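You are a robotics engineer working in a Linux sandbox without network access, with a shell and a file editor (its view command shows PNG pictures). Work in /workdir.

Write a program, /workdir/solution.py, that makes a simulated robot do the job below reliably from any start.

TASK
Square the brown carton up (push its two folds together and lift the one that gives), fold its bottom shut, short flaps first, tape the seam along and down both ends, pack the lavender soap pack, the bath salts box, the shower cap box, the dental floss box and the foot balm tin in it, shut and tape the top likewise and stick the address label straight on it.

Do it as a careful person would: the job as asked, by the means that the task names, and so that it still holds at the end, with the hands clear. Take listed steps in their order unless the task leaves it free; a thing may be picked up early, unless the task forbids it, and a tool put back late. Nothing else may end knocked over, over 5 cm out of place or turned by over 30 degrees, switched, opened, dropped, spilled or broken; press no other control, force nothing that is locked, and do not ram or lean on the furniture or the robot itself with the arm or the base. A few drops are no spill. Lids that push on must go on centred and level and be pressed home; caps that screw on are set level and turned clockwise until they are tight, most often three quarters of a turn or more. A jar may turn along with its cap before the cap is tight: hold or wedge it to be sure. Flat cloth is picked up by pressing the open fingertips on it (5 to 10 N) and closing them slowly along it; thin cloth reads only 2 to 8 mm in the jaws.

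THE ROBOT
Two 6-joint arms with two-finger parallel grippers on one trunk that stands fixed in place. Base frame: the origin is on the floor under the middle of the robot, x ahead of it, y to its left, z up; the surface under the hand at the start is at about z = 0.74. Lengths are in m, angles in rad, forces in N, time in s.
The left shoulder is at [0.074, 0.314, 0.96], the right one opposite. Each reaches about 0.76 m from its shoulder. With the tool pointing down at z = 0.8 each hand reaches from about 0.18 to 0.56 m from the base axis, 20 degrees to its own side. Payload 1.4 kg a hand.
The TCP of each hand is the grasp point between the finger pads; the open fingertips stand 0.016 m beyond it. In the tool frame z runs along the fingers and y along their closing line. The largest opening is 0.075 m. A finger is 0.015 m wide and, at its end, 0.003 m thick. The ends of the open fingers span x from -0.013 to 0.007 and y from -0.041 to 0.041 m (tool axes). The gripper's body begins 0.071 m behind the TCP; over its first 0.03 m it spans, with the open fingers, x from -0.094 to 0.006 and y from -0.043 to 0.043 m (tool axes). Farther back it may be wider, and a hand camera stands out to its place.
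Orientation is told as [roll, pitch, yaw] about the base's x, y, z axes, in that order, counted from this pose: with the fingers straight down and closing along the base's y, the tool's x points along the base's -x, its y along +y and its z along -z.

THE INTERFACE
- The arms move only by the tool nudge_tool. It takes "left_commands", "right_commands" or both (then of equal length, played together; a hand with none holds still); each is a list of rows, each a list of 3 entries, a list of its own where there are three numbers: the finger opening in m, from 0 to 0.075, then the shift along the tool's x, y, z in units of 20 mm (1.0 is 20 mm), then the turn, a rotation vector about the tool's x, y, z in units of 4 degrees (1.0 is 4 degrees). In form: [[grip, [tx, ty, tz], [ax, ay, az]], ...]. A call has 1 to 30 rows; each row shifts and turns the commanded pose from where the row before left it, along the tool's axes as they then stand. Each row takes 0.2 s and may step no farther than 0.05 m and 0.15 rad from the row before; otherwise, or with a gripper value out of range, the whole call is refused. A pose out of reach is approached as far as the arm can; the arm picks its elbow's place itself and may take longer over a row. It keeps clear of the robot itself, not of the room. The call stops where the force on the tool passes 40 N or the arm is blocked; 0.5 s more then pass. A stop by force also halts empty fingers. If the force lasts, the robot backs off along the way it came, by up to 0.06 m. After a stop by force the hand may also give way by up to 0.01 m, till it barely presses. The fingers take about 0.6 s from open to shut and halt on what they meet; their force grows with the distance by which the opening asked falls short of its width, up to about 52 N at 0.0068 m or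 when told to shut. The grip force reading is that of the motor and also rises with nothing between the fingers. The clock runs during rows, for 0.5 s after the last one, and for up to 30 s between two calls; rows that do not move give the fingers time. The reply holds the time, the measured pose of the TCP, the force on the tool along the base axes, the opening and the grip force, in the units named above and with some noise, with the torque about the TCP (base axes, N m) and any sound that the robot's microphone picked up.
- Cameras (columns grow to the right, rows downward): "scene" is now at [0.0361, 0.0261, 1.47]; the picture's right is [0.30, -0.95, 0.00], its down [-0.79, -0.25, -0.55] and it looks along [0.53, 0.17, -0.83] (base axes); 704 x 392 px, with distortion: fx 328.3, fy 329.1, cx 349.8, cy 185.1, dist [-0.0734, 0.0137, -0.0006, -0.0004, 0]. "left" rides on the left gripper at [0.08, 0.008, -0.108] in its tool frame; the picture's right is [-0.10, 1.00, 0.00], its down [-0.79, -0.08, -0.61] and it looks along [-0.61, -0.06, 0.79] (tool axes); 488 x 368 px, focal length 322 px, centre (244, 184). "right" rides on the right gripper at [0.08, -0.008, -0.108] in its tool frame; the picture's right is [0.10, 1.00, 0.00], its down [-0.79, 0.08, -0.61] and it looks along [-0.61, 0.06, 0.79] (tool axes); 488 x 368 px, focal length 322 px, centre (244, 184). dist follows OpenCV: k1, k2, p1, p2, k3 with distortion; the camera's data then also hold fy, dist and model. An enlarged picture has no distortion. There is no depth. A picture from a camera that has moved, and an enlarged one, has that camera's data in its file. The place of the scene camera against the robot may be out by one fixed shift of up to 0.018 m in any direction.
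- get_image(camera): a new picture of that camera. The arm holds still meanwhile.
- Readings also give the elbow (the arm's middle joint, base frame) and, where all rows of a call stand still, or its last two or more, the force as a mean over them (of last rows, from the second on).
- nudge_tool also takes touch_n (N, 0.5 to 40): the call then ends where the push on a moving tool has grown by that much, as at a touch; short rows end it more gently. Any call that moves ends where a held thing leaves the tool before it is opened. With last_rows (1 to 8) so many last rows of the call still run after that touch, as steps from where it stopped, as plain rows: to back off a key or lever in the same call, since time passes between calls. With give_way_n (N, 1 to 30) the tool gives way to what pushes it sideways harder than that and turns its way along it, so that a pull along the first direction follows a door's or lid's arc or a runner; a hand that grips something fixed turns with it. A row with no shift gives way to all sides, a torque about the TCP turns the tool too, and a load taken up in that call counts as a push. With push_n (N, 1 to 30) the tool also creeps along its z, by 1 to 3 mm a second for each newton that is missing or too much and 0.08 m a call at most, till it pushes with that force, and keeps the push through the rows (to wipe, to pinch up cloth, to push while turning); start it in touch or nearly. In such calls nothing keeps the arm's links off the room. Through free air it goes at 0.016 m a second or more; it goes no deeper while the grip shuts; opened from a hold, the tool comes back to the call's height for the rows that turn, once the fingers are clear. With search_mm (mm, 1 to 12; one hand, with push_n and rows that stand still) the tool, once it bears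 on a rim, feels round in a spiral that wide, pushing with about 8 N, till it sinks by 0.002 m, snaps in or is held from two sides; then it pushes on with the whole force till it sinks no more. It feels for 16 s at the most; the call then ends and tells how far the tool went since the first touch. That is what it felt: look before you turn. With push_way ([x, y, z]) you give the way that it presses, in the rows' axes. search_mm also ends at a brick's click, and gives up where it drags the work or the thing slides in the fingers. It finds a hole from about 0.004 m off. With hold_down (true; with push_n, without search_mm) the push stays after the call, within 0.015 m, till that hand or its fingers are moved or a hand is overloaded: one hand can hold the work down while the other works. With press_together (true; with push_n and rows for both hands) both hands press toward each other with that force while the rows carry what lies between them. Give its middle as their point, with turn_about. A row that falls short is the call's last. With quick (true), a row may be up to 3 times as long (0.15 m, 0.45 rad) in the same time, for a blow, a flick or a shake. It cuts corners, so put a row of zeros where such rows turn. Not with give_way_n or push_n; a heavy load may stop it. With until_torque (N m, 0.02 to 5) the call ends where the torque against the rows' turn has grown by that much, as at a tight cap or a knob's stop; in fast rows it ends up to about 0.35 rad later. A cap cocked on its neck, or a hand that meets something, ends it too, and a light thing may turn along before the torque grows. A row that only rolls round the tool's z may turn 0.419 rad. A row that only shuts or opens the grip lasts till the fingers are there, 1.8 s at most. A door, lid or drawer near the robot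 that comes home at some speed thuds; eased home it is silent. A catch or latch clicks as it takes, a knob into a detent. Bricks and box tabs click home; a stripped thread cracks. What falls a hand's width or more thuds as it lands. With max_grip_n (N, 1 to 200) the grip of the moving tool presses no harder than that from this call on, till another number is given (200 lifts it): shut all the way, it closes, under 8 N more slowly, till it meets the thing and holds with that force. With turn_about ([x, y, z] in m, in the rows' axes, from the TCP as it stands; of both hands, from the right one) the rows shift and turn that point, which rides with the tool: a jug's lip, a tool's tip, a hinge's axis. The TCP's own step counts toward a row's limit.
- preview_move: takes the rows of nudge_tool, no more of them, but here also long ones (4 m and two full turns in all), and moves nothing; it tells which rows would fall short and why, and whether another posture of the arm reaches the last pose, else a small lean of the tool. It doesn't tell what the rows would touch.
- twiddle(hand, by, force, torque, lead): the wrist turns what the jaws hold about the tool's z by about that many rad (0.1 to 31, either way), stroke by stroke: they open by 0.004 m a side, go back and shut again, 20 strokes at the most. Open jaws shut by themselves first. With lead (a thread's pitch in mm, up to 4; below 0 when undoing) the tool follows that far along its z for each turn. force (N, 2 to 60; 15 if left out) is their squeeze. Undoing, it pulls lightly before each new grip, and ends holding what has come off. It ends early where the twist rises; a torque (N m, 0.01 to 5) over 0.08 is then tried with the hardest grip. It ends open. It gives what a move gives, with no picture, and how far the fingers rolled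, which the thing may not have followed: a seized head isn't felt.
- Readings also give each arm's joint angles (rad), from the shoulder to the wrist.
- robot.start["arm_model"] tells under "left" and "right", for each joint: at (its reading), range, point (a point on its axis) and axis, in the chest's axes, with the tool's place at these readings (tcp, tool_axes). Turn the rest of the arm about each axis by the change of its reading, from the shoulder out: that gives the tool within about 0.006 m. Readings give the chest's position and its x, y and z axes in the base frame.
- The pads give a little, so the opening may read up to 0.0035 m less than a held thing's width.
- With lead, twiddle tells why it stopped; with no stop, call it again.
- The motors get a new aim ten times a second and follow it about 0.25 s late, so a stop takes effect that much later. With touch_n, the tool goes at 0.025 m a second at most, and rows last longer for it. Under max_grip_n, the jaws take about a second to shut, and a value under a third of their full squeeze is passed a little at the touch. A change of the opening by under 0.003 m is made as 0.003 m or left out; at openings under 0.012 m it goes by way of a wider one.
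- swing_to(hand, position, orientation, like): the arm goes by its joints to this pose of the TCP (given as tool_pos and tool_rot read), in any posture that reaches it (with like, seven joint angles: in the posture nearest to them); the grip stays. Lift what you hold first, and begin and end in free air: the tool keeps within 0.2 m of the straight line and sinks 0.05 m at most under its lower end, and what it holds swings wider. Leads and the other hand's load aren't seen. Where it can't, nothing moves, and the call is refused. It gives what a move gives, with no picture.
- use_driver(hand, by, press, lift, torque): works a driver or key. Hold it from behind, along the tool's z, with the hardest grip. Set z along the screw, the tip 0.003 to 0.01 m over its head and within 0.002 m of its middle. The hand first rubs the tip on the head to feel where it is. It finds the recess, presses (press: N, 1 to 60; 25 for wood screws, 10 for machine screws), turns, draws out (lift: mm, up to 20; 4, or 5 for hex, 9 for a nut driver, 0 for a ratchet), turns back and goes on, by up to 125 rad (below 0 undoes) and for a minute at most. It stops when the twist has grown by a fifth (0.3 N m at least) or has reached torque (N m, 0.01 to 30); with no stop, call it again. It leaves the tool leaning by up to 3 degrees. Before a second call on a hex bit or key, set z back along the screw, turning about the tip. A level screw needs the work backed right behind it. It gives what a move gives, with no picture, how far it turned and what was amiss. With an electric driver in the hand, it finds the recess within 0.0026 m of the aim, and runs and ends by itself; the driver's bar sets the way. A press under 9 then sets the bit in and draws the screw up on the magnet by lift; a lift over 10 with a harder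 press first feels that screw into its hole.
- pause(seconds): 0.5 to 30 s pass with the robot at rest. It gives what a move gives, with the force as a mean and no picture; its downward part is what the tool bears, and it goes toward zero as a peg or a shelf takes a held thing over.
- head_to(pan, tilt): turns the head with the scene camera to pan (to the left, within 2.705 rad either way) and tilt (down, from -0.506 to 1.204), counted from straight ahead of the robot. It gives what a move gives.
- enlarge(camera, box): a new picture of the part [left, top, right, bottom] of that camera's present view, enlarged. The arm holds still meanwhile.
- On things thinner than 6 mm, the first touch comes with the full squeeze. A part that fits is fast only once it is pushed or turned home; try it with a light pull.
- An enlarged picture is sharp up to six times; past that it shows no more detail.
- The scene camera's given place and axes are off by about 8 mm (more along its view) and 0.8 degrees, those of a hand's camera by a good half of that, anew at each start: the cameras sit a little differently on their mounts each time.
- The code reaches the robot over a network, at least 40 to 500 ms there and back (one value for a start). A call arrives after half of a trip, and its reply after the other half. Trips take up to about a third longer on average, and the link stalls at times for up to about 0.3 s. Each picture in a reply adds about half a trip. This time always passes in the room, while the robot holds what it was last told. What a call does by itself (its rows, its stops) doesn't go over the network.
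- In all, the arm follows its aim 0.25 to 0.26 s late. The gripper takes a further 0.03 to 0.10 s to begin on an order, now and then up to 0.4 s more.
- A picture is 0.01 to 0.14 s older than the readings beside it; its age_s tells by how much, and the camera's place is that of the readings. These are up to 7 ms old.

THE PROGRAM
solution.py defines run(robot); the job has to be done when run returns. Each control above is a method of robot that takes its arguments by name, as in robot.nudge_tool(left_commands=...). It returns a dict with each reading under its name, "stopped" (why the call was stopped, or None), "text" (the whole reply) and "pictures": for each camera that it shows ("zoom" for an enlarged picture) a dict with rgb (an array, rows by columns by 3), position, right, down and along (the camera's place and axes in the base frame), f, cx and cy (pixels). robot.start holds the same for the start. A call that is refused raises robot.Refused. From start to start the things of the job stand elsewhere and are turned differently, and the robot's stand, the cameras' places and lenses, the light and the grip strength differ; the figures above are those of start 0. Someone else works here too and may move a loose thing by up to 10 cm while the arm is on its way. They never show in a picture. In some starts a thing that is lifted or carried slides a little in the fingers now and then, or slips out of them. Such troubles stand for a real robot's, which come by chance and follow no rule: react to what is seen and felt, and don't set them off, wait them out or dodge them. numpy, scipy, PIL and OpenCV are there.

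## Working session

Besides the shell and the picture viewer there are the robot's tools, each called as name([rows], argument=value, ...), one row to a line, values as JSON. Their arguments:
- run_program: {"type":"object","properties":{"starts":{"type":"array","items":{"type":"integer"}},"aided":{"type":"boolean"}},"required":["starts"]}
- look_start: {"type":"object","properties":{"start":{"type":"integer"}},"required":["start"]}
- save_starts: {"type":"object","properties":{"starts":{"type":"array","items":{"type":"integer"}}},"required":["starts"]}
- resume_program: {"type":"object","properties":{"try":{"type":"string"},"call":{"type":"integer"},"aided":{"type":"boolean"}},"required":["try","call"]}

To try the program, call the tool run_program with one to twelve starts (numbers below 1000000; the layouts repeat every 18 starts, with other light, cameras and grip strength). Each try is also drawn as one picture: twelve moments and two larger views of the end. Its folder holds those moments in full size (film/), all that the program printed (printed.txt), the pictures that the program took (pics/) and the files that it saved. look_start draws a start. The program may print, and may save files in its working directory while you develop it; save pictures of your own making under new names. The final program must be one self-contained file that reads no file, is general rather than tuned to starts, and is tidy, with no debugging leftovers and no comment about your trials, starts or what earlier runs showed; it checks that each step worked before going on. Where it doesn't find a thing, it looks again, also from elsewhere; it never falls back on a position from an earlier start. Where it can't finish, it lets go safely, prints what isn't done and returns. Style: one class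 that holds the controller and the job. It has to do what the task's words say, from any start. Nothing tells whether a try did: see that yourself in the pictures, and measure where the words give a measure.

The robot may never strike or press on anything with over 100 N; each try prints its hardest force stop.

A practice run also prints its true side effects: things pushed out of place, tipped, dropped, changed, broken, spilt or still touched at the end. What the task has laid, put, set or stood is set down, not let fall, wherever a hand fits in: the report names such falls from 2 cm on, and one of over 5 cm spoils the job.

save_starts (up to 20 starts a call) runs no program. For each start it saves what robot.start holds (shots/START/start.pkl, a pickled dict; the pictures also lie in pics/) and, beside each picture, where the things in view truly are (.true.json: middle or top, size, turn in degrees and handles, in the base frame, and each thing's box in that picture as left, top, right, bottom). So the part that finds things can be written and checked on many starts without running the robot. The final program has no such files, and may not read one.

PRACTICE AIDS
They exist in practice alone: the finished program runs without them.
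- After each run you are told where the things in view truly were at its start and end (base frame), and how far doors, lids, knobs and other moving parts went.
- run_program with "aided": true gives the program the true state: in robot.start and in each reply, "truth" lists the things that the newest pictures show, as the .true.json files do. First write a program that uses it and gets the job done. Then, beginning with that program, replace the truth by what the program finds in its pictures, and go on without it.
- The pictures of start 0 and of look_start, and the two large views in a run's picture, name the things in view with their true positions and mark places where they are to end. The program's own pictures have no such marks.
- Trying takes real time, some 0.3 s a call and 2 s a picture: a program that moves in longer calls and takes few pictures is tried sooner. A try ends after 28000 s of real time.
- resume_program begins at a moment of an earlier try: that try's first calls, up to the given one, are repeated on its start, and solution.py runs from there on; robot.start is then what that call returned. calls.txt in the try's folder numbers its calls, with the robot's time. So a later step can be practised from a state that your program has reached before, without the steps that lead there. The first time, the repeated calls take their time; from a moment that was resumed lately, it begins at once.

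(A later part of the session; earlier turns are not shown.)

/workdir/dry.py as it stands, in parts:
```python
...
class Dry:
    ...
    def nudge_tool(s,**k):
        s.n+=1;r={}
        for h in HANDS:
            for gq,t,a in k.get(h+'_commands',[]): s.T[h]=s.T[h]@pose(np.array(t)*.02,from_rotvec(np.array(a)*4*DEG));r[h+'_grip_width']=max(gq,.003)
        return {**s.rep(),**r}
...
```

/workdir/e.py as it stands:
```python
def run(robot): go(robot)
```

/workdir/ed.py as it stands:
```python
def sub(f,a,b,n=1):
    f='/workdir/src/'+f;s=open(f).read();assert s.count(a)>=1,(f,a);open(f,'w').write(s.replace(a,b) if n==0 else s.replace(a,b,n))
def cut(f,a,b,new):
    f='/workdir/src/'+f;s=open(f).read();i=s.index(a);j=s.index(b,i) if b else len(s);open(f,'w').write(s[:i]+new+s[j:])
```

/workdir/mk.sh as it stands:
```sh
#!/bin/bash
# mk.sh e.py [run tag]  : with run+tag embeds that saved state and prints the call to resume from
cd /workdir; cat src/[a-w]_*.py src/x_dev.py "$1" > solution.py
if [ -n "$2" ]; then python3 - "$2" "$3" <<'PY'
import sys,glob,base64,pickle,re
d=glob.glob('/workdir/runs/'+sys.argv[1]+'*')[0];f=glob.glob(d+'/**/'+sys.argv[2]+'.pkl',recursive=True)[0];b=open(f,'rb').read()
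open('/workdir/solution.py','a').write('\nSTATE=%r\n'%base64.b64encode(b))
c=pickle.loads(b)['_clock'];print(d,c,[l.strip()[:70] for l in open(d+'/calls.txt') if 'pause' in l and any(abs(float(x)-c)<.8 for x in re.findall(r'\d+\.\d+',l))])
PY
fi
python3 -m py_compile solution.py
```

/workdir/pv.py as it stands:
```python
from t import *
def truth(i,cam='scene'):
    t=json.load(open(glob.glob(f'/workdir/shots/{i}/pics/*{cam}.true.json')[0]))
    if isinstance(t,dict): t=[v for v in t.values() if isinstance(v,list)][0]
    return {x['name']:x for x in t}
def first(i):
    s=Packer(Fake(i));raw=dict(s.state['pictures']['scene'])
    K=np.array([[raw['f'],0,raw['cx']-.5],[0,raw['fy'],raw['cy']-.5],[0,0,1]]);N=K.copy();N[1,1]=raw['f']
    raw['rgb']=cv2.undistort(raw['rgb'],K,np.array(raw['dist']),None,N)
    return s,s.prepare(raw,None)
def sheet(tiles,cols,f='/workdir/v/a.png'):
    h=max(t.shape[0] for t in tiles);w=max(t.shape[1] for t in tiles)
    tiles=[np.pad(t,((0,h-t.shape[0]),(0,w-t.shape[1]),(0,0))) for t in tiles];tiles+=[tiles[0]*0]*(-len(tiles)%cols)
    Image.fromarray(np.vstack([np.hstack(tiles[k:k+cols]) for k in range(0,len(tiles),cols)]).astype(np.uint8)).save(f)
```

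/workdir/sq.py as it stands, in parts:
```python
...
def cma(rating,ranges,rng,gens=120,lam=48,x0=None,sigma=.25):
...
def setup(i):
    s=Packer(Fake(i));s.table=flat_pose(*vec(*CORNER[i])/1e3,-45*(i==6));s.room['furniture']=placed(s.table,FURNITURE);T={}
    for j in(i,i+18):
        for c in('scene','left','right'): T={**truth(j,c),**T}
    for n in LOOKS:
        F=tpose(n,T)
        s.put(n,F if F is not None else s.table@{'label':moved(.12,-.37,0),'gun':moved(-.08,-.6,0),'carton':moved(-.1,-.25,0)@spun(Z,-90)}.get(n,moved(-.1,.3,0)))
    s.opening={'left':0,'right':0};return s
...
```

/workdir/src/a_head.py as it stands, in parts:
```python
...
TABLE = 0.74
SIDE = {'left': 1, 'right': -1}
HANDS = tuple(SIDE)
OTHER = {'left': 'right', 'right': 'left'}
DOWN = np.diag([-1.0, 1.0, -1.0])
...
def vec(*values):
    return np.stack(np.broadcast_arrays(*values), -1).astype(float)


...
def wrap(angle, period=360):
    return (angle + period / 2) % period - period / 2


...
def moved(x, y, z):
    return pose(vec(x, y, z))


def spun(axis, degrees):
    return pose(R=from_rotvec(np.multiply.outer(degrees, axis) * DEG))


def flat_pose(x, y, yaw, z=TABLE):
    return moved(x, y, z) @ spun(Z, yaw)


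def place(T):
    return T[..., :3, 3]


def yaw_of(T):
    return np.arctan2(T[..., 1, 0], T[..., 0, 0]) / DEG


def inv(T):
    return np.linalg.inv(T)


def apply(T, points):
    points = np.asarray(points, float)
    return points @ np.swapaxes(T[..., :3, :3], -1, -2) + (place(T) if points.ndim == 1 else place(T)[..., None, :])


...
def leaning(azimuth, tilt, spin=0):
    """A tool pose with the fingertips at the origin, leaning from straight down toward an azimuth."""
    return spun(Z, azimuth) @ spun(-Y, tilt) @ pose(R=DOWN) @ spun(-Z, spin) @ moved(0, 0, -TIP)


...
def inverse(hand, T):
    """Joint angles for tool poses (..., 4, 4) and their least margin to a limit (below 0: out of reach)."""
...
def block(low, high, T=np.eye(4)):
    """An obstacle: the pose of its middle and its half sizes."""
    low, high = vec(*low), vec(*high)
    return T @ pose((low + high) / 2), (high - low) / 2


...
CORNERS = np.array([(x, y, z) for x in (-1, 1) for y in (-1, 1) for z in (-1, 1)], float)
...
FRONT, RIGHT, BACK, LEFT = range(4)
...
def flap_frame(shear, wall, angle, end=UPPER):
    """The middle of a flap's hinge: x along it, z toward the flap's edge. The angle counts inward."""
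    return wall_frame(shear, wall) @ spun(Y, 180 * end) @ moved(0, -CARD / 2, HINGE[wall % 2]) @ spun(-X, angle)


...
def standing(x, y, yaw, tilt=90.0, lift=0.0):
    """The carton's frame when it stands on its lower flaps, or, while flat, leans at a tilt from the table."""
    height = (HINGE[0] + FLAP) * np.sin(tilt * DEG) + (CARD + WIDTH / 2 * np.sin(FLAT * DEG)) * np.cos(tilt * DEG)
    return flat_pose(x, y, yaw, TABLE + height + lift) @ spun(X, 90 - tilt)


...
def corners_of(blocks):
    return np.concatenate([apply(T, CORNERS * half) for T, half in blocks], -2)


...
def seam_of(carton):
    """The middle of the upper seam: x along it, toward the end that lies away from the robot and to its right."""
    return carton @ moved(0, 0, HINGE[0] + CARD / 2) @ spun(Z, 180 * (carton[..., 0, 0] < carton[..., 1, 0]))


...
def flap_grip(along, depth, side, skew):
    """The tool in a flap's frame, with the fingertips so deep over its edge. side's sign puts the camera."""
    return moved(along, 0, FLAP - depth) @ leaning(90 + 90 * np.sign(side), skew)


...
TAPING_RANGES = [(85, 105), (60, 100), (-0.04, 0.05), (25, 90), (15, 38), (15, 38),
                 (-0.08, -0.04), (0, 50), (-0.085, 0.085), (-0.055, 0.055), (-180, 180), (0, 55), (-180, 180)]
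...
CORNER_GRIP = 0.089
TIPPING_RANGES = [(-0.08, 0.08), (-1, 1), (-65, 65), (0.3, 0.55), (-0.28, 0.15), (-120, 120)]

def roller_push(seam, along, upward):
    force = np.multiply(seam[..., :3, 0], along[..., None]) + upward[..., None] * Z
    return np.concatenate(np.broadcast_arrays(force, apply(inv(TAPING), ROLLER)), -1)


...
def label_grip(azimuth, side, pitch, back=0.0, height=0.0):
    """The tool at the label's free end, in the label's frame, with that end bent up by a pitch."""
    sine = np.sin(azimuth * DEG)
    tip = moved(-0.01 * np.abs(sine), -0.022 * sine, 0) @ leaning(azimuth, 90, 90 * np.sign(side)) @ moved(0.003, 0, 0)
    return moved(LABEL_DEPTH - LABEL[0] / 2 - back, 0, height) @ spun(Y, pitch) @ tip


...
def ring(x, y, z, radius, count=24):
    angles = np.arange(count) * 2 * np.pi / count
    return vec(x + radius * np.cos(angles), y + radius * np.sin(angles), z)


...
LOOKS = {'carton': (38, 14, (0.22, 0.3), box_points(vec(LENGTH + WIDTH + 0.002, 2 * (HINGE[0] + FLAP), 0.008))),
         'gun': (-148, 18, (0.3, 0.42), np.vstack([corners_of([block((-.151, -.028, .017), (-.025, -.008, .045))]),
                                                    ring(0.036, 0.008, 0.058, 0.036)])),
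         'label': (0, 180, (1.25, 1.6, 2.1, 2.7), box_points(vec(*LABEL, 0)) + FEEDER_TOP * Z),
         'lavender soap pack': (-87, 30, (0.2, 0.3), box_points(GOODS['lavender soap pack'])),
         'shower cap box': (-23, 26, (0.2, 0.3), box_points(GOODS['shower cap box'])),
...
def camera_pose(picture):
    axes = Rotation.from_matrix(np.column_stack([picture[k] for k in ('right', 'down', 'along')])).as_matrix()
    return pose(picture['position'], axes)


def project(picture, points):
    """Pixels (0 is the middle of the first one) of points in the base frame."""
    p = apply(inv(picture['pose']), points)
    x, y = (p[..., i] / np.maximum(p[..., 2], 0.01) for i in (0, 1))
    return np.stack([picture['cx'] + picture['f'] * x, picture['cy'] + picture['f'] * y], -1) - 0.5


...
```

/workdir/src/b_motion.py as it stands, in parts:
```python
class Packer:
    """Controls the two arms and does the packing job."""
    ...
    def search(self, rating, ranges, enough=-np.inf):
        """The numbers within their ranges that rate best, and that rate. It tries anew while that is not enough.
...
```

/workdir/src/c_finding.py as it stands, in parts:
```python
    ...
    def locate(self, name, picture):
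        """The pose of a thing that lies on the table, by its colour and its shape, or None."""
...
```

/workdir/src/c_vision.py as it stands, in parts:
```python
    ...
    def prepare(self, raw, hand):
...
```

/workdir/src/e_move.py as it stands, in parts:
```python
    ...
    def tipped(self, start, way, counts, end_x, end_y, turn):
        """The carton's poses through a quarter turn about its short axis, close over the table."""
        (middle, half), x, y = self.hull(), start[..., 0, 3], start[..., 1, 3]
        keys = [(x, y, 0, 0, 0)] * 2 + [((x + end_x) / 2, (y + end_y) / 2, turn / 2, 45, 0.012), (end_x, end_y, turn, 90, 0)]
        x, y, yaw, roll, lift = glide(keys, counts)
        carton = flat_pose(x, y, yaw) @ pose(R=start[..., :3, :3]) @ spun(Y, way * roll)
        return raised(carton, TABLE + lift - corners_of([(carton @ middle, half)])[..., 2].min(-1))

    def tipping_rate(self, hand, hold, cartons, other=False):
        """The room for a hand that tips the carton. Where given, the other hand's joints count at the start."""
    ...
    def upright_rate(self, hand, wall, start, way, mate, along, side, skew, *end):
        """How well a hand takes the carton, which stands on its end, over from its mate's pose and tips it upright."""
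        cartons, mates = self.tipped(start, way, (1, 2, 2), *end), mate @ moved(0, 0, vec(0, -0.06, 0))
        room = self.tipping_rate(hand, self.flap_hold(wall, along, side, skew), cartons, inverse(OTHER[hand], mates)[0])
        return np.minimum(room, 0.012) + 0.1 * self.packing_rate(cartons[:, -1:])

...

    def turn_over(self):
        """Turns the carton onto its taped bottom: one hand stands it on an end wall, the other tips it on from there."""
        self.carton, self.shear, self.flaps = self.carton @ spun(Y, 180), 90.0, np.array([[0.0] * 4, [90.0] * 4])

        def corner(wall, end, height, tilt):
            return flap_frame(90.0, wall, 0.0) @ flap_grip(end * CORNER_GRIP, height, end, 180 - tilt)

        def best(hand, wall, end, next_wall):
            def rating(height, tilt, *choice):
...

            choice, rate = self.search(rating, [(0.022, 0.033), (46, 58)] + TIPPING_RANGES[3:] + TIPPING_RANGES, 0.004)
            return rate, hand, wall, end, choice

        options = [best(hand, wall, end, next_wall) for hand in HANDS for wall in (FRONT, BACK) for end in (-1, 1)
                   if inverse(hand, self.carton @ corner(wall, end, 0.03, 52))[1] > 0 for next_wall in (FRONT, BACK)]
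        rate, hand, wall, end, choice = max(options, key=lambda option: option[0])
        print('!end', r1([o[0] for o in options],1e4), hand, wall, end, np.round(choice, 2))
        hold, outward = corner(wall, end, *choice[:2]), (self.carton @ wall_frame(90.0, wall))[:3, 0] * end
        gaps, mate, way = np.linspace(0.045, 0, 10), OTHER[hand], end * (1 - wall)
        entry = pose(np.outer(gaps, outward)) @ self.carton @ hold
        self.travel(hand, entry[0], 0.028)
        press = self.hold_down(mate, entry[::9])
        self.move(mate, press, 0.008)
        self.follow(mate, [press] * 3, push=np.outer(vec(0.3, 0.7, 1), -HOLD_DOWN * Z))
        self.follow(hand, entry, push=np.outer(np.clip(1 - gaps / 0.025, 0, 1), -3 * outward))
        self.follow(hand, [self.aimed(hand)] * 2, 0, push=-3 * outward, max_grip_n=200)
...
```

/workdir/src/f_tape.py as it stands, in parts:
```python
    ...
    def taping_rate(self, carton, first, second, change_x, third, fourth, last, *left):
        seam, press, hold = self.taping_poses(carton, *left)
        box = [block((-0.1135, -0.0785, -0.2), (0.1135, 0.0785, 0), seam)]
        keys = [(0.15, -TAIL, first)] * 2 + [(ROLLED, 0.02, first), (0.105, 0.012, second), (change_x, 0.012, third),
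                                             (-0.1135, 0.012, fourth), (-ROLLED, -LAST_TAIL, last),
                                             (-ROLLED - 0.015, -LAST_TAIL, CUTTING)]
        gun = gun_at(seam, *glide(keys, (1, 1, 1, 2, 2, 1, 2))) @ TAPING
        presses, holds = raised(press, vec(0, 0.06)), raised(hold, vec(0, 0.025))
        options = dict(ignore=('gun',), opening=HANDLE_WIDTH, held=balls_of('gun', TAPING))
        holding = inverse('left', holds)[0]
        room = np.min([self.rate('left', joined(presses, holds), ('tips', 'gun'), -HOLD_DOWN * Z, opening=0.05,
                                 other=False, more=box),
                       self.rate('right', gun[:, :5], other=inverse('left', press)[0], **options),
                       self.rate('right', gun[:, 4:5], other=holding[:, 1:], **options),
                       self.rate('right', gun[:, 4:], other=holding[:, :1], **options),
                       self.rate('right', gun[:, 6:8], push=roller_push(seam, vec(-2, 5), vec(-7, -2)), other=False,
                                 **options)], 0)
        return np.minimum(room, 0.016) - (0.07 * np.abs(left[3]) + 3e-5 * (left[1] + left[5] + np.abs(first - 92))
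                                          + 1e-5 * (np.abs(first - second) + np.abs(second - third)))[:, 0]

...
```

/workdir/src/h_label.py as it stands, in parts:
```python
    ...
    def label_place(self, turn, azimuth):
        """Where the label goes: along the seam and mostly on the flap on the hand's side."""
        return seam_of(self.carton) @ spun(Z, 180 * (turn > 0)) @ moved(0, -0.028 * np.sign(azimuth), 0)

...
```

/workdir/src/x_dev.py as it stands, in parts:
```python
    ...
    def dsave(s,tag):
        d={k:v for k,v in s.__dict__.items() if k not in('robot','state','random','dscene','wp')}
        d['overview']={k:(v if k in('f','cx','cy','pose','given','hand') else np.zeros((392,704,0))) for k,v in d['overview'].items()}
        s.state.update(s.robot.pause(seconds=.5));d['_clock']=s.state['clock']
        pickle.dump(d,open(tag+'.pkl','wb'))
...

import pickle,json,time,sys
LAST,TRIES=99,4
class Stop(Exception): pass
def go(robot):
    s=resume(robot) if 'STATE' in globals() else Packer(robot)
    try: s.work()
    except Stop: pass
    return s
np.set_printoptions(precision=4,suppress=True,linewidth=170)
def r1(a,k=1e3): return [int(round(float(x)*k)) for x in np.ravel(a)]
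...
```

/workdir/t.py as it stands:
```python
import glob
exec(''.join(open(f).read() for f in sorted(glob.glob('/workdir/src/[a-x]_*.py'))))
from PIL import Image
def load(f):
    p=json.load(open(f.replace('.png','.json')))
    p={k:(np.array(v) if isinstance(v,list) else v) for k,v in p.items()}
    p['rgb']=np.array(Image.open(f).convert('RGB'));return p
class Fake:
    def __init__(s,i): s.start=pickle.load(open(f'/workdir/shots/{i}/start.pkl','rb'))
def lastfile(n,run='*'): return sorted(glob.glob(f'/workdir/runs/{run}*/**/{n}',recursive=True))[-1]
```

```bash
cd /workdir && python3 - <<'E'
import sys;sys.path.insert(0,'/workdir')
from ed import *
cut('e_move.py','    def turn_over(self)',"        hold, outward = corner",'''    def plan_turning(self):
        """The hand, the wall, the corner and the numbers with which the carton is best stood on an end wall."""
        def best(hand, wall, end, next_wall):
            def rating(height, tilt, *choice):
                hold, way = corner_grip(wall, end, height, tilt), end * (1 - wall)
                cartons = self.tipped(self.carton, way, (1, 2, 2), *choice[:3])
                return np.minimum(self.tipping_rate(hand, hold, cartons) + 0.004,
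                                  self.upright_rate(OTHER[hand], next_wall, cartons[:, -1:], way, cartons[:, -1:] @ hold,
                                                    *choice[3:]))

            choice, rate = self.search(rating, [(0.022, 0.033), (46, 58)] + TIPPING_RANGES[3:] + TIPPING_RANGES, 0.004)
            return rate, hand, wall, end, choice

        options = [best(hand, wall, end, next_wall) for hand in HANDS for wall in (FRONT, BACK) for end in (-1, 1)
                   if self.rate(hand, self.carton @ corner_grip(wall, end, vec(0.03), 52), other=False) > -0.01
                   for next_wall in (FRONT, BACK)]
        return max(options, key=lambda option: option[0], default=[-1, 'left', 0, 0, 0])

    def turn_over(self):
        """Turns the carton onto its taped bottom: one hand stands it on an end wall, the other tips it on from there."""
        self.carton, self.shear, self.flaps = self.carton @ spun(Y, 180), 90.0, np.array([[0.0] * 4, [90.0] * 4])
        rate, hand, wall, end, choice = self.plan_turning()
        print('!end', r1([rate]), hand, wall, end, np.round(choice, 2))
''')
sub('e_move.py','hold, outward = corner(','hold, outward = corner_grip(')
sub('a_head.py','def roller_push','''def corner_grip(wall, end, height, tilt):
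    """The tool at one end of a long flap, reaching in through the slot between the flaps."""
    return flap_frame(90.0, wall, 0.0) @ flap_grip(end * CORNER_GRIP, height, end, 180 - tilt)


def roller_push''')
E
./mk.sh e.py; cat > m1.py <<'E'
from sq import *
import itertools
s=setup(7)
for n in list(s.room):
    if n not in('robot','table'): del s.room[n]
s.room['far']=[block((2,2,0),(3,3,1))];s.room['label']=s.room['far'];s.table=flat_pose(.3,1,0);s.shear=90.
L=flat_pose(.66,-.25,0,.815)
for h in HANDS: s.aim[h]=inverse(h,moved(0.25,0.42*SIDE[h],1.0)@leaning(25*SIDE[h],5))[0]
for x in map(float,sys.argv[1:]):
  for y in(-.2,-.13,-.06,.01):
    out=[]
    for psi in(-55,-35,-15,5):
        s.carton=standing(x,y,psi);s.flaps=np.zeros((2,4))
        a=s.search(lambda *c:s.taping_rate(s.carton,*c),TAPING_RANGES)[1]
        s.carton=s.carton@spun(Y,180);s.flaps[1]=90;r=s.plan_turning()
        s.carton=flat_pose(x,y,psi,TABLE+.052)
        b=s.search(lambda *c:s.taping_rate(s.carton,*c),TAPING_RANGES)[1]
        box=[block((-.114,-.079,-.1),(.114,.079,0),seam_of(s.carton))]
        def rating(az,side,lay,turn):
            way=s.label_place(turn,az)@label_grip(az,side,lay,vec(-.04,0),vec(.1,.01))
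            return np.minimum(s.rate('right',way,opening=.008,more=box)+.004,.012)-(2e-5*np.abs(az)+1e-4*lay)[:,0]
        c=s.search(rating,[(-60,60),(-1,1),(15,40),(-1,1)])[1]
        out.append('%4d %4d%s %4d %4d'%(a*1e3,r[0]*1e3,r[1][0],b*1e3,c*1e3))
    print(x,'%5.2f'%y,*out,sep=' |',flush=True)
E
(python3 m1.py .33 .43 > /tmp/m1a.txt & python3 m1.py .38 .48 > /tmp/m1b.txt; wait); echo "psi -55 -35 -15 5: tapeB turn tapeT label"; cat /tmp/m1a.txt /tmp/m1b.txt | sort -s -n -k1,1
```

```text
psi -55 -35 -15 5: tapeB turn tapeT label
0.33 |-0.20 | -61    8r  -61    9 | -29 -1000l  -29    9 |   1 -1000l  -31    9 |-101 -1000l  -91    8
0.33 |-0.13 | -54    8r  -54    9 | -50 -1000l  -48    9 | -27 -1000l  -32    9 | -21 -1000l  -44    8
0.33 |-0.06 | -47    8r  -49    9 | -80   -8r  -80    9 | -58 -1000l  -57    9 |   3 -1000l  -32    8
0.33 | 0.01 | -48    8r  -52    9 | -77   -5r  -80    9 | -67 -1000l  -67    8 | -52 -1000l  -52    8
0.38 |-0.20 | -12    8r  -13    9 |   7    3r  -21    9 |  -6 -1000l  -45    9 |-127 -1000l -106    9
0.38 |-0.13 | -16    2r  -15    9 | -45    3r  -43    9 |  -6 -1000l  -21    9 | -57 -1000l  -18    9
0.38 |-0.06 | -18    7r  -21    9 | -52    3r  -52    9 | -26 -1000l  -26    9 | -30 -1000l  -22    9
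0.38 | 0.01 | -25    4r  -26    9 | -47 -1000l  -47    9 | -54 -1000l  -54    9 | -28 -1000l  -16    9
0.43 |-0.20 |   9    8r   10    9 |  10    8r   -5    9 | -31   -7r  -63    9 |-158 -1000l -116    9
0.43 |-0.13 |   9    8r   10    9 |  -3    8r   -3    9 |   3   -7r  -20    9 | -91  -24l  -54    9
0.43 |-0.06 |   6    4r    0    9 |  -7    8r   -7    9 |  11   -7r   -5    9 | -65  -24l  -36    9
0.43 | 0.01 | -10    0r  -11    9 | -10 -1000l  -12    9 |  -5   -7r   -6    9 | -61  -24l  -33    9
0.48 |-0.20 |   9    8r   10    9 |  10    8r   -1    9 | -60 -1000l  -30    9 |-194    2l -152    9
0.48 |-0.13 |   9    8r   10    9 |  10    8r   10    9 | -38    8r  -14    9 |-130    2l  -94    9
0.48 |-0.06 |   9    4r   10    9 |  10    8r   10    9 | -31    8r    6    9 |-106    7l  -75    9
0.48 | 0.01 |  -9 -1000l   -3    9 |  10    8r   10    9 | -34    8r   11    9 |-100    4l  -71    9
```

```bash
cd /workdir && cat > m2.py <<'E'
from sq import *
s=setup(7)
for n in list(s.room):
    if n not in('robot','table'): del s.room[n]
s.shear=90.;rng=np.random.default_rng(0)
for x,y,psi in[(.41,-.2,-45),(.41,-.1,-55),(.41,-.1,-35),(.44,-.15,-65),(.44,-.15,-45),(.44,-.05,-45),(.44,-.1,-30),(.44,-.05,-20),(.5,-.1,-45),(.5,-.05,-30),(.38,-.2,-35),(.38,-.25,-55)]:
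    s.carton=flat_pose(x,y,psi,TABLE+float(sys.argv[1]));f=lambda *c:s.taping_rate(s.carton,*c)
    t=time.time();A=[s.search(f,TAPING_RANGES) for _ in range(2)];t=time.time()-t;B=[cma(f,TAPING_RANGES,rng,60,32) for _ in range(3)]
    c,r=max(A+B,key=lambda v:v[1]);c=c*[1,1,1e3,1,1,1,1e3,1,1e3,1e3,1,1,1]
    print(x,y,psi,*r1([v[1] for v in A+B]),'%.0fs'%t,'|',*r1(c[:6],1),'|',*r1(c[6:8],1),'|',*r1(c[8:],1),flush=True)
E
(python3 m2.py .126 > /tmp/m1a.txt & python3 m2.py .052 > /tmp/m1b.txt; wait); cat /tmp/m1a.txt; echo; cat /tmp/m1b.txt
```

```text
0.41 -0.2 -45 -6 -6 -6 -6 -6 2s | 92 89 37 88 37 38 | -76 32 | -84 24 -68 48 78
0.41 -0.1 -55 3 4 2 3 2 2s | 91 75 37 86 38 38 | -77 23 | -73 37 -52 51 177
0.41 -0.1 -35 -23 -23 -22 -23 -23 2s | 94 90 50 82 38 38 | -68 17 | -61 1 -113 19 -150
0.44 -0.15 -65 9 9 10 9 9 2s | 90 87 31 86 20 22 | -58 30 | -85 55 -37 55 180
0.44 -0.15 -45 10 11 9 10 10 2s | 92 91 18 90 38 36 | -73 25 | -81 47 -62 46 180
0.44 -0.05 -45 7 7 6 7 6 2s | 93 92 47 87 37 38 | -68 25 | -79 41 -57 48 179
0.44 -0.1 -30 2 2 2 1 1 2s | 95 94 45 90 37 38 | -66 21 | -72 28 -85 41 119
0.44 -0.05 -20 3 2 2 2 2 2s | 93 89 50 86 38 38 | -50 25 | -76 28 -87 41 118
0.5 -0.1 -45 10 10 10 10 10 2s | 93 92 32 88 36 25 | -76 27 | -78 48 -58 44 -175
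0.5 -0.05 -30 11 11 10 10 11 2s | 90 89 46 87 33 30 | -77 24 | -74 46 -67 37 82
0.38 -0.2 -35 7 7 7 7 7 2s | 98 88 43 81 38 38 | -43 34 | -80 41 -75 37 102
0.38 -0.25 -55 -10 -11 -11 -41 -11 2s | 95 91 32 86 37 38 | -49 41 | -77 11 -66 50 177

0.41 -0.2 -45 -5 -5 -6 -6 -6 2s | 89 91 30 82 36 38 | -64 28 | -77 14 -82 48 -166
0.41 -0.1 -55 -1 -1 -1 -1 -10 2s | 92 81 31 85 37 38 | -53 28 | -70 25 -58 50 180
0.41 -0.1 -35 -23 -22 -23 -22 -23 2s | 93 99 34 88 36 38 | -56 19 | -12 3 -61 13 131
0.44 -0.15 -65 10 10 10 -13 10 2s | 89 89 31 88 31 33 | -56 27 | -79 53 -40 48 179
0.44 -0.15 -45 11 11 10 10 10 2s | 87 83 50 89 38 37 | -75 20 | -81 47 -61 43 180
0.44 -0.05 -45 2 1 1 -10 2 2s | 92 94 45 88 38 38 | -77 22 | -77 28 -67 47 -175
0.44 -0.1 -30 2 1 -9 2 1 2s | 93 96 41 88 36 38 | -57 20 | -77 31 -93 47 -180
0.44 -0.05 -20 -2 -1 -2 -2 -2 2s | 93 87 47 90 35 38 | -71 14 | -77 21 -84 40 113
0.5 -0.1 -45 10 11 -9 10 10 2s | 93 88 40 88 33 34 | -63 25 | -76 45 -64 44 -170
0.5 -0.05 -30 11 11 10 11 11 2s | 89 84 49 87 25 34 | -80 19 | -73 43 -76 37 109
0.38 -0.2 -35 -22 -22 -22 -22 -22 2s | 92 87 20 86 32 38 | -73 18 | -81 0 -88 43 113
0.38 -0.25 -55 -15 -15 -15 -41 -14 2s | 92 83 44 72 35 38 | -43 42 | -61 2 -61 51 82
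```

```bash
cd /workdir && python3 - <<'E'
import sys;sys.path.insert(0,'/workdir')
from ed import *
sub('f_tape.py','''        return np.minimum(room, 0.016) - (0.07 * np.abs(left[3])''','''        awkward = 0.2 * np.maximum(0.43 - carton[..., 0, 3], 0) + 5e-4 * np.maximum(np.abs(wrap(yaw_of(carton) + 47, 180)) - 18, 0)
        return np.minimum(room, 0.016) - (awkward + 0.07 * np.abs(left[3])''')
sub('x_dev.py','''import pickle,json,time,sys
''','''import pickle,json,time,sys,builtins
LOG=[]
def print(*a,end='\\n',**k):
    t=' '.join(map(str,a))+end;LOG.append(t)
    if QUIET<2 or t.lstrip()[:1] in '?NT': builtins.print(t,end='')
QUIET=0
''')
sub('x_dev.py','''    except Stop: pass
''','''    except Stop: pass
    finally: open('log.txt','w').write(''.join(LOG))
''')
E
cat > e.py <<'E'
LAST=1
def run(robot): s=go(robot);s.dsave('end')
E
./mk.sh e.py
```

```text
(no output)
```

run_program(starts=[0], aided=true)

```text
start 0: the program ran to its end; ended at 93 s after 54 calls; force stops 0; side effects: none; picture: runs/085_start0/film.png
truly, at the start (base frame, m): lavender soap pack middle [0.359, 0.228, 0.754], turned 113.0 degrees; brown carton inside top [0.49, 0.038, 0.818], turned -108.0 degrees; bath salts box middle [0.518, 0.205, 0.759], turned 156.0 degrees; shower cap box middle [0.473, 0.339, 0.751], turned -20.0 degrees; dental floss box middle [0.552, 0.435, 0.75], turned 173.0 degrees; foot balm tin middle [0.433, 0.469, 0.752], turned 113.0 degrees; brown carton back bottom flap middle [0.401, -0.091, 0.751], turned to 0.0 degrees (shut 90.0, open 0.0); brown carton front bottom flap middle [0.447, 0.051, 0.742], turned to 0.0 degrees (shut 90.0, open 0.0); brown carton back wall middle [0.486, -0.119, 0.751], turned to 178.0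 degrees (shut 90.0, open 0.0); brown carton left bottom flap middle [0.462, 0.084, 0.748], turned to 0.0 degrees (shut 90.0, open 0.0); brown carton left wall middle [0.543, 0.057, 0.748], turned to 2.0 degrees (shut 90.0, open 0.0); brown carton back top flap middle [0.57, -0.146, 0.751], turned to 0.0 degrees (shut 90.0, open 0.0); wall lamp plug middle [0.598, 0.612, 1.122], turned -90.0 degrees; brown carton front top flap middle [0.616, -0.004, 0.742], turned to 0.0 degrees (shut 90.0, open 0.0); blue tape gun middle [0.476, -0.358, 0.769], turned 10.0 degrees; brown carton left top flap middle [0.624, 0.031, 0.748], turned to 0.0 degrees (shut 90.0, open 0.0)
truly, at the end (base frame, m): lavender soap pack middle [0.359, 0.228, 0.754], turned 113.0 degrees; brown carton inside top [0.49, 0.038, 0.818], turned -108.0 degrees; bath salts box middle [0.518, 0.205, 0.759], turned 156.0 degrees; shower cap box middle [0.473, 0.339, 0.751], turned -20.0 degrees; dental floss box middle [0.552, 0.435, 0.75], turned 173.0 degrees; foot balm tin middle [0.433, 0.469, 0.752], turned 113.0 degrees; address label middle [0.709, -0.209, 0.815], turned -85.0 degrees; blue tape gun middle [0.488, -0.481, 0.769], turned -118.0 degrees; wall lamp plug middle [0.598, 0.612, 1.122], turned -90.0 degrees; brown carton right bottom flap middle [0.394, -0.126, 0.744], turned to -0.0 degrees (shut 90.0, open 0.0); brown carton right wall middle [0.475, -0.152, 0.744], turned to 2.0 degrees (shut 90.0, open 0.0); brown carton back bottom flap middle [0.401, -0.091, 0.751], turned to 0.0 degrees (shut 90.0, open 0.0)
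truly, parts that move: brown carton back bottom flap turns from 90 (shut) to 0 (open) degrees: 0 at the start, 0 to 0 on the way, 0 at the end; brown carton front bottom flap turns from 90 (shut) to 0 (open) degrees: 0 at the start, 0 to 0 on the way, 0 at the end; brown carton back wall turns from 90 (shut) to 0 (open) degrees: 178 at the start, 178 to 178 on the way, 178 at the end; brown carton left bottom flap turns from 90 (shut) to 0 (open) degrees: 0 at the start, 0 to 0 on the way, 0 at the end; brown carton left wall turns from 90 (shut) to 0 (open) degrees: 2 at the start, 2 to 2 on the way, 2 at the end; brown carton back top flap turns from 90 (shut) to 0 (open) degrees: 0 at the start, 0 to 0 on the way, 0 at the end; brown carton front top flap turns from 90 (shut) to 0 (open) degrees: 0 at the start, 0 to 0 on the way, 0 at the end; brown carton left top flap turns from 90 (shut) to 0 (open) degrees: 0 at the start, 0 to 0 on the way, 0 at the end

# 0 finding the things t=0 cpu=0
!room [598, 208] [0, 76]
found carton s [506, -45, -107]  7
!cal [98, 100, 101, 100, 100, 98, 99, 95, 101, 105, 79, 103, 99] [501, -51] -108.3 [0, -3, -9, 1, -1, -11, 6, 5, 6, 20, -5, -23, 3, 0, -6, -1, 1, 2, -1, 14, -4, 35, 19, -23, -3, 2, 0, -4, 3, 1]
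!room [597, 198] [0, 85]
found gun s [462, -357, 10] [-14, 1, 0] 14
found label s [699, -214, 4] [-10, -5, -1] 4
found lavender s [351, 225, -69] [-8, -3, -2] 21
found shower s [466, 335, -20] [-7, -4, 0] 15
found foot s [427, 466, 120] [-6, -3, 7] 17
found dental s [545, 431, 174] [-7, -4, 1] 28
found bath s [510, 201, -25] [-8, -4, -1] 19

# 1 laying the tape gun ready t=69 cpu=4
!park [488, -473] -118 [28]
found gun r [453, -364, 9] [-23, -6, -1] 21
found gun s [475, -482, -118] [-13, -1, 0] 15
```

```bash
cd /workdir && ls runs/085_start0 runs/085_start0/pics | tr '\n' ' '; grep -n "get_image\|enlarge" runs/085_start0/calls.txt | tail -7 | cut -c1-150
```

```text
runs/085_start0: calls.txt end.pkl film film.png log.txt pics printed.txt s1.pkl solution.py  runs/085_start0/pics: 000_left.json 000_left.png 000_right.json 000_right.png 000_scene.json 000_scene.png 005_scene.json 005_scene.png 006_zoom.json 006_zoom.png 008_scene.json 008_scene.png 009_zoom.json 009_zoom.png 010_zoom.json 010_zoom.png 013_left.json 013_left.png 015_left.json 015_left.png 017_left.json 017_left.png 020_left.json 020_left.png 022_left.json 022_left.png 025_left.json 025_left.png 029_right.json 029_right.png 031_right.json 031_right.png 034_right.json 034_right.png 038_right.json 038_right.png 040_right.json 040_right.png 043_right.json 043_right.png 045_zoom.json 045_zoom.png 046_zoom.json 046_zoom.png 048_zoom.json 048_zoom.png 049_zoom.json 049_zoom.png 052_right.json 052_right.png 065_zoom.json 065_zoom.png 35:35 60.0 s get_image
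37:37 63.6 s enlarge
38:38 66.9 s enlarge
39:39 67.3 s enlarge
40:40 67.5 s enlarge
43:43 71.7 s get_image
53:53 91.5 s enlarge
```

```bash
cd /workdir && cat > ov.py <<'E'
from pv import *
def state(run,tag):
    d=glob.glob(f'/workdir/runs/{run}*')[0];s=Packer.__new__(Packer);s.__dict__.update(pickle.load(open(f'{d}/{tag}.pkl','rb')));s.dir=d;s.random=np.random.default_rng(0);s.state={};return s
def pic(s,name):
    raw=load(glob.glob(f'{s.dir}/pics/{name}*.png')[0]);hand='left' if 'left' in name else 'right' if 'right' in name else None
    for h in HANDS:
        T=camera_pose(raw)@inv(s.mounts[h]) if h==hand else s.command[h]
        s.state[h+'_tool_pos']=place(T);s.state[h+'_tool_rot']=Rotation.from_matrix(T[:3,:3]@DOWN).as_euler('xyz');s.state.setdefault(h+'_grip_width',.06)
    return s.prepare(raw,hand)
def over(p,blocks=(),points=(),k=1,c=(255,0,0),im=None):
    im=cv2.resize((p['rgb']*(.6+.4*p['clear'][...,None])).astype(np.uint8),None,fx=k,fy=k) if im is None else im
    px=lambda P:((project(p,P)+.5)*k).astype(np.int32)
    for T,h in blocks: cv2.polylines(im,[cv2.convexHull(px(apply(T,CORNERS*h)))],True,c,1)
    for q in px(np.reshape(points,(-1,3))): cv2.circle(im,tuple(map(int,q)),2,c,-1)
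    return im
E
cat > /tmp/a.py <<'E'
import sys;sys.path.insert(0,'/workdir')
from ov import *
s=state('085','s1');G=flat_pose(.476-.007,-.358-.004,10);ims=[]
for n in('052_right','049_zoom'):
    p=pic(s,n);F=s.locate('gun',p);print(r1(F[:2,3]),s.misfit)
    ims.append(over(p,points=apply(F,LOOKS['gun'][3]),c=(255,255,0),im=over(p,points=apply(G,LOOKS['gun'][3]),k=1.5 if 'r' in n else 1),k=1.5 if 'r' in n else 1))
sheet(ims,2)
E
python3 /tmp/a.py
```

```text
[454, -361] 0.021224037673864802
[462, -357] 0.013551112087655429
```

View /workdir/v/a.png

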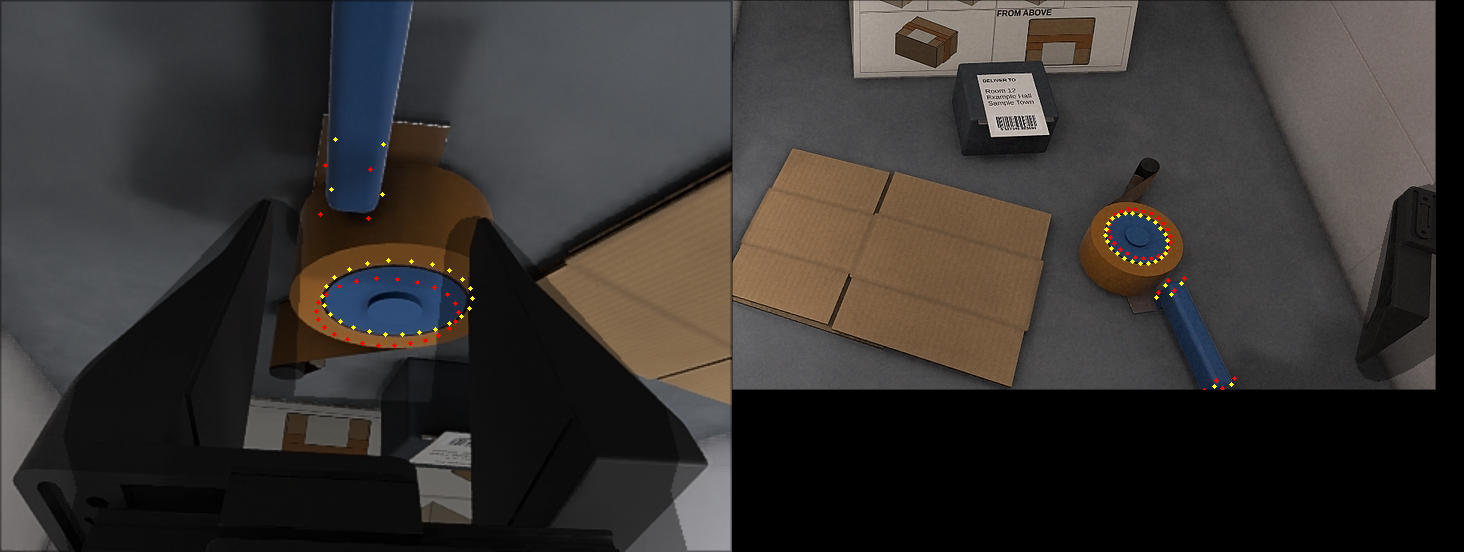

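```bash
cd /workdir && cat > /tmp/a.py <<'E'
import sys;sys.path.insert(0,'/workdir')
from ov import *
s=state('085','s1');P=[pic(s,n) for n in('052_right','049_zoom','065_zoom')];G=[flat_pose(.476,-.358,10)]*2+[flat_pose(.488,-.481,-118)]
for z in(.058,.055,.052):
  for lo,hi in((.017,.045),(.013,.041),(.015,.047)):
    LOOKS['gun']=LOOKS['gun'][:3]+(np.vstack([corners_of([block((-.151,-.028,lo),(-.025,-.008,hi))]),ring(.036,.008,z,.036)]),);o=[]
    for p,g in zip(P,G):
        F=s.locate('gun',p);o.append((r1((place(F)-place(g))[:2]),round(yaw_of(F)-yaw_of(g)),round(s.misfit*1e3)))
    print(z,lo,hi,*o)
E
python3 /tmp/a.py
```

```text
0.058 0.017 0.045 ([-22, -3], -1, 21) ([-14, 1], 0, 14) ([-13, -1], 0, 15)
0.058 0.013 0.041 ([-22, -3], -1, 21) ([-14, 1], 0, 15) ([-12, -2], -1, 15)
0.058 0.015 0.047 ([-22, -3], -1, 21) ([-14, 1], -1, 13) ([-13, -2], 0, 18)
0.055 0.017 0.045 ([-16, -2], 0, 20) ([-12, 0], 0, 12) ([-11, -3], 1, 13)
0.055 0.013 0.041 ([-16, -2], 0, 20) ([-12, -1], 0, 12) ([-11, -4], 0, 14)
0.055 0.015 0.047 ([-16, -2], 0, 20) ([-12, 0], -1, 11) ([-12, -3], 1, 15)
0.052 0.017 0.045 ([-10, -2], 2, 21) ([-10, -2], -1, 11) ([-10, -5], 1, 13)
0.052 0.013 0.041 ([-10, -2], 2, 21) ([-10, -2], 0, 10) ([-9, -5], 0, 12)
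0.052 0.015 0.047 ([-10, -2], 2, 21) ([-10, -2], -1, 10) ([-10, -5], 1, 15)
```

```bash
cd /workdir && sed -i 's/ring(0.036, 0.008, 0.058, 0.036)/ring(0.036, 0.008, 0.052, 0.036)/' src/a_head.py && cat > e.py <<'E'
TRIES=2
def run(robot): s=go(robot)
E
./mk.sh e.py; cp solution.py /tmp/sol.py; cat > dryall.sh <<'E'
#!/bin/bash
cd /workdir; cp solution.py /tmp/sol.py; echo ${@:-0 1 2 3 4 5 7 8 9 10 11 12 13 14 15 16 17} | tr ' ' '\n' | SOL=/tmp/sol.py xargs -P2 -n1 python3 dry.py -q > /tmp/dryall.txt 2>&1; sort -n -s /tmp/dryall.txt | cut -c1-330
E
chmod +x dryall.sh; time ./dryall.sh 0 7; grep '!\|?' /tmp/dry/0.txt | grep -v cmdgap | cut -c1-170 | tail -32
```

```text
0 calls 403 cpu 83 drags 8 gaps 2 ? step 17 the fingers catch the feeder stick_label:1959 ? step 17 the fingers catch the feeder stick_label:1959 
7 calls 405 cpu 77 drags 8 gaps 5 ? step 17 the fingers catch the feeder stick_label:1959 ? step 17 the fingers catch the feeder stick_label:1959 
!pack lavender soap pack [ 0.63  0.6  -7.84  4.61 18.   -7.52  0.01 -0.01 -0.85  1.  ] [10]
!here [0.51] [10]
!pack shower cap box [-0.43  0.58 25.61  0.32 17.32  4.76  0.   -0.04 -2.55  0.87] [9]
!here [0.238] [-78]
!there [ 0.429 -0.068 43.582  0.359] [8]
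!drag [38, -1079, 30, 36] left 0 [-80, 421, -11, 397, -36] [0, 44, -144]
!here [0.505] [-6]
!there [ 0.416 -0.052 46.259  0.903] [10]
!drag [61, 76, 77, 77] right 2 [4, 414, -35, 417, -51] [1, 18, -35]
!here [0.724] [10]
!pack foot balm tin [-70.88   0.15  38.71   1.52  18.     0.12  -0.    -0.02   1.04  -0.74] [6]
!here [0.856] [10]
!pack dental floss box [ 0.99 -0.36 42.   -0.07 17.05 -6.43  0.03  0.01  1.96  0.91] [1]
!here [0.115] [10]
!pack bath salts box [ 0.51  0.34 21.01  8.   17.29 10.    0.03 -0.03  0.15 -0.38] [0]
!here [52.    30.42  56.287 12.   ] [-140]
!there [ 0.417 -0.051 82.315 53.577 21.792 62.599 19.944] [12]
!drag [-940, 78, 78, 78] right 0 [-14, 409, -46, 416, -50] [0, 36, 37]
!here [54.113 22.301 52.033 16.307] [12]
!here [  0.085  -0.564 -27.961  75.012] [5]
!here [  0.061  -0.897 -56.812  63.69 ] [1]
!there [ 0.434 -0.036 60.688  0.085  0.52  70.    75.409] [4]
!drag [77, 77, 78, 78] right 0 [3, 438, -29, 434, -36] [0, 37, -22]
!here [ 0.085  0.915 70.    75.371] [4]
!here [ 91.836  90.786   0.     90.     38.     37.748  -0.045   0.     -0.059  -0.      8.537   0.    156.515] [-333]
!there [  0.472  -0.077 -29.367  91.82   89.548   0.05   88.968  36.811  36.338  -0.08   14.786  -0.078   0.051 -81.385  33.915 120.179] [10]
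!drag [13, -770, 64, 65] right 2 [80, 474, -54, 472, -77] [0, 61, -88]
!here [ 89.866  88.373   0.05   89.244  29.022  35.91   -0.047  24.358  -0.082   0.046 -90.571  40.109 136.689] [10]
!label [37, 0, 16, 24, -1] [7]
? step 17 the fingers catch the feeder stick_label:1959
!label [36, 1, 17, 24, -1] [7]
? step 17 the fingers catch the feeder stick_label:1959
real	1m24.509s
user	2m40.592s
sys	0m0.118s
```

```bash
cd /workdir && sed -i "s/r\[h+'_grip_width'\]=max(gq,.003)/r[h+'_grip_width']=max(gq,0 if any(f.name=='stick_label' for f in traceback.extract_stack()) else .003)/" dry.py && cat > e.py <<'E'
TRIES=2;QUIET=2
def run(robot): s=go(robot)
E
./mk.sh e.py; sed -i 's/^args=\[a/g["print"].__globals__["QUIET"]=0;g["print"].__globals__["open"]=lambda *a:io.StringIO()\nargs=[a/' dry.py; (./dryall.sh 1 2 3 4 5 8 9 10 11 12 13 14 15 16 17 > /tmp/dryout.txt 2>&1 &); sleep 1
```

```text
(no output)
```

run_program(starts=[0], aided=true)

```text
start 0: the program ran to its end; ended at 209 s after 111 calls; force stops 0; side effects: none; picture: runs/086_start0/film.png
truly, at the start (base frame, m): lavender soap pack middle [0.359, 0.228, 0.754], turned 113.0 degrees; brown carton inside top [0.49, 0.038, 0.818], turned -108.0 degrees; bath salts box middle [0.518, 0.205, 0.759], turned 156.0 degrees; shower cap box middle [0.473, 0.339, 0.751], turned -20.0 degrees; dental floss box middle [0.552, 0.435, 0.75], turned 173.0 degrees; foot balm tin middle [0.433, 0.469, 0.752], turned 113.0 degrees; brown carton back bottom flap middle [0.401, -0.091, 0.751], turned to 0.0 degrees (shut 90.0, open 0.0); brown carton front bottom flap middle [0.447, 0.051, 0.742], turned to 0.0 degrees (shut 90.0, open 0.0); brown carton back wall middle [0.486, -0.119, 0.751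], turned to 178.0 degrees (shut 90.0, open 0.0); brown carton left bottom flap middle [0.462, 0.084, 0.748], turned to 0.0 degrees (shut 90.0, open 0.0); brown carton left wall middle [0.543, 0.057, 0.748], turned to 2.0 degrees (shut 90.0, open 0.0); brown carton back top flap middle [0.57, -0.146, 0.751], turned to 0.0 degrees (shut 90.0, open 0.0); wall lamp plug middle [0.598, 0.612, 1.122], turned -90.0 degrees; brown carton front top flap middle [0.616, -0.004, 0.742], turned to 0.0 degrees (shut 90.0, open 0.0); blue tape gun middle [0.476, -0.358, 0.769], turned 10.0 degrees; brown carton left top flap middle [0.624, 0.031, 0.748], turned to 0.0 degrees (shut 90.0, open 0.0)
truly, at the end (base frame, m): brown carton middle [0.428, -0.03, 0.755], turned -156.0 degrees; lavender soap pack middle [0.359, 0.228, 0.754], turned 113.0 degrees; bath salts box middle [0.518, 0.205, 0.759], turned 156.0 degrees; shower cap box middle [0.473, 0.339, 0.751], turned -20.0 degrees; dental floss box middle [0.552, 0.435, 0.75], turned 173.0 degrees; foot balm tin middle [0.433, 0.469, 0.752], turned 113.0 degrees; address label middle [0.709, -0.209, 0.815], turned -85.0 degrees; brown carton front top flap middle [0.393, 0.051, 0.751], turned to -0.6 degrees (shut 90.0, open 0.0); brown carton left bottom flap middle [0.495, -0.094, 0.752], turned to -0.1 degrees (shut 90.0, open 0.0); brown carton front bottom flap middle [0.464, -0.112, 0.758], turned to 0.4 degrees (shut 90.0, open 0.0); brown carton back wall middle [0.291, -0.091, 0.746], turned to 178.0 degrees (shut 90.0, open 0.0); brown carton back top flap middle [0.256, -0.009, 0.743], turned to 1.0 degrees (shut 90.0, open 0.0); brown carton back bottom flap middle [0.327, -0.172, 0.745], turned to -7.1 degrees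 (shut 90.0, open 0.0); brown carton right wall middle [0.259, -0.104, 0.752], turned to 2.0 degrees (shut 90.0, open 0.0); brown carton right top flap middle [0.225, -0.027, 0.749], turned to -0.6 degrees (shut 90.0, open 0.0); brown carton right bottom flap middle [0.293, -0.182, 0.756], turned to 0.4 degrees (shut 90.0, open 0.0)
truly, parts that move: brown carton back bottom flap turns from 90 (shut) to 0 (open) degrees: 0 at the start, -54 to 0.4 on the way, -7.1 at the end; brown carton front bottom flap turns from 90 (shut) to 0 (open) degrees: 0 at the start, 0 to 0.8 on the way, 0.4 at the end; brown carton back wall turns from 90 (shut) to 0 (open) degrees: 178 at the start, 178 to 178 on the way, 178 at the end; brown carton left bottom flap turns from 90 (shut) to 0 (open) degrees: 0 at the start, -0.7 to 0 on the way, -0.1 at the end; brown carton left wall turns from 90 (shut) to 0 (open) degrees: 2 at the start, 2 to 2 on the way, 2 at the end; brown carton back top flap turns from 90 (shut) to 0 (open) degrees: 0 at the start, -1.3 to 1 on the way, 1 at the end; brown carton front top flap turns from 90 (shut) to 0 (open) degrees: 0 at the start, -0.6 to 0 on the way, -0.6 at the end; brown carton left top flap turns from 90 (shut) to 0 (open) degrees: 0 at the start, 0 to 0.9 on the way, 0.9 at the end
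? step 2 the flap is not between the fingers square_up:1352 check_flap:1507
? step 2 the right hand cannot reach that far square_up:1334 travel:803
```

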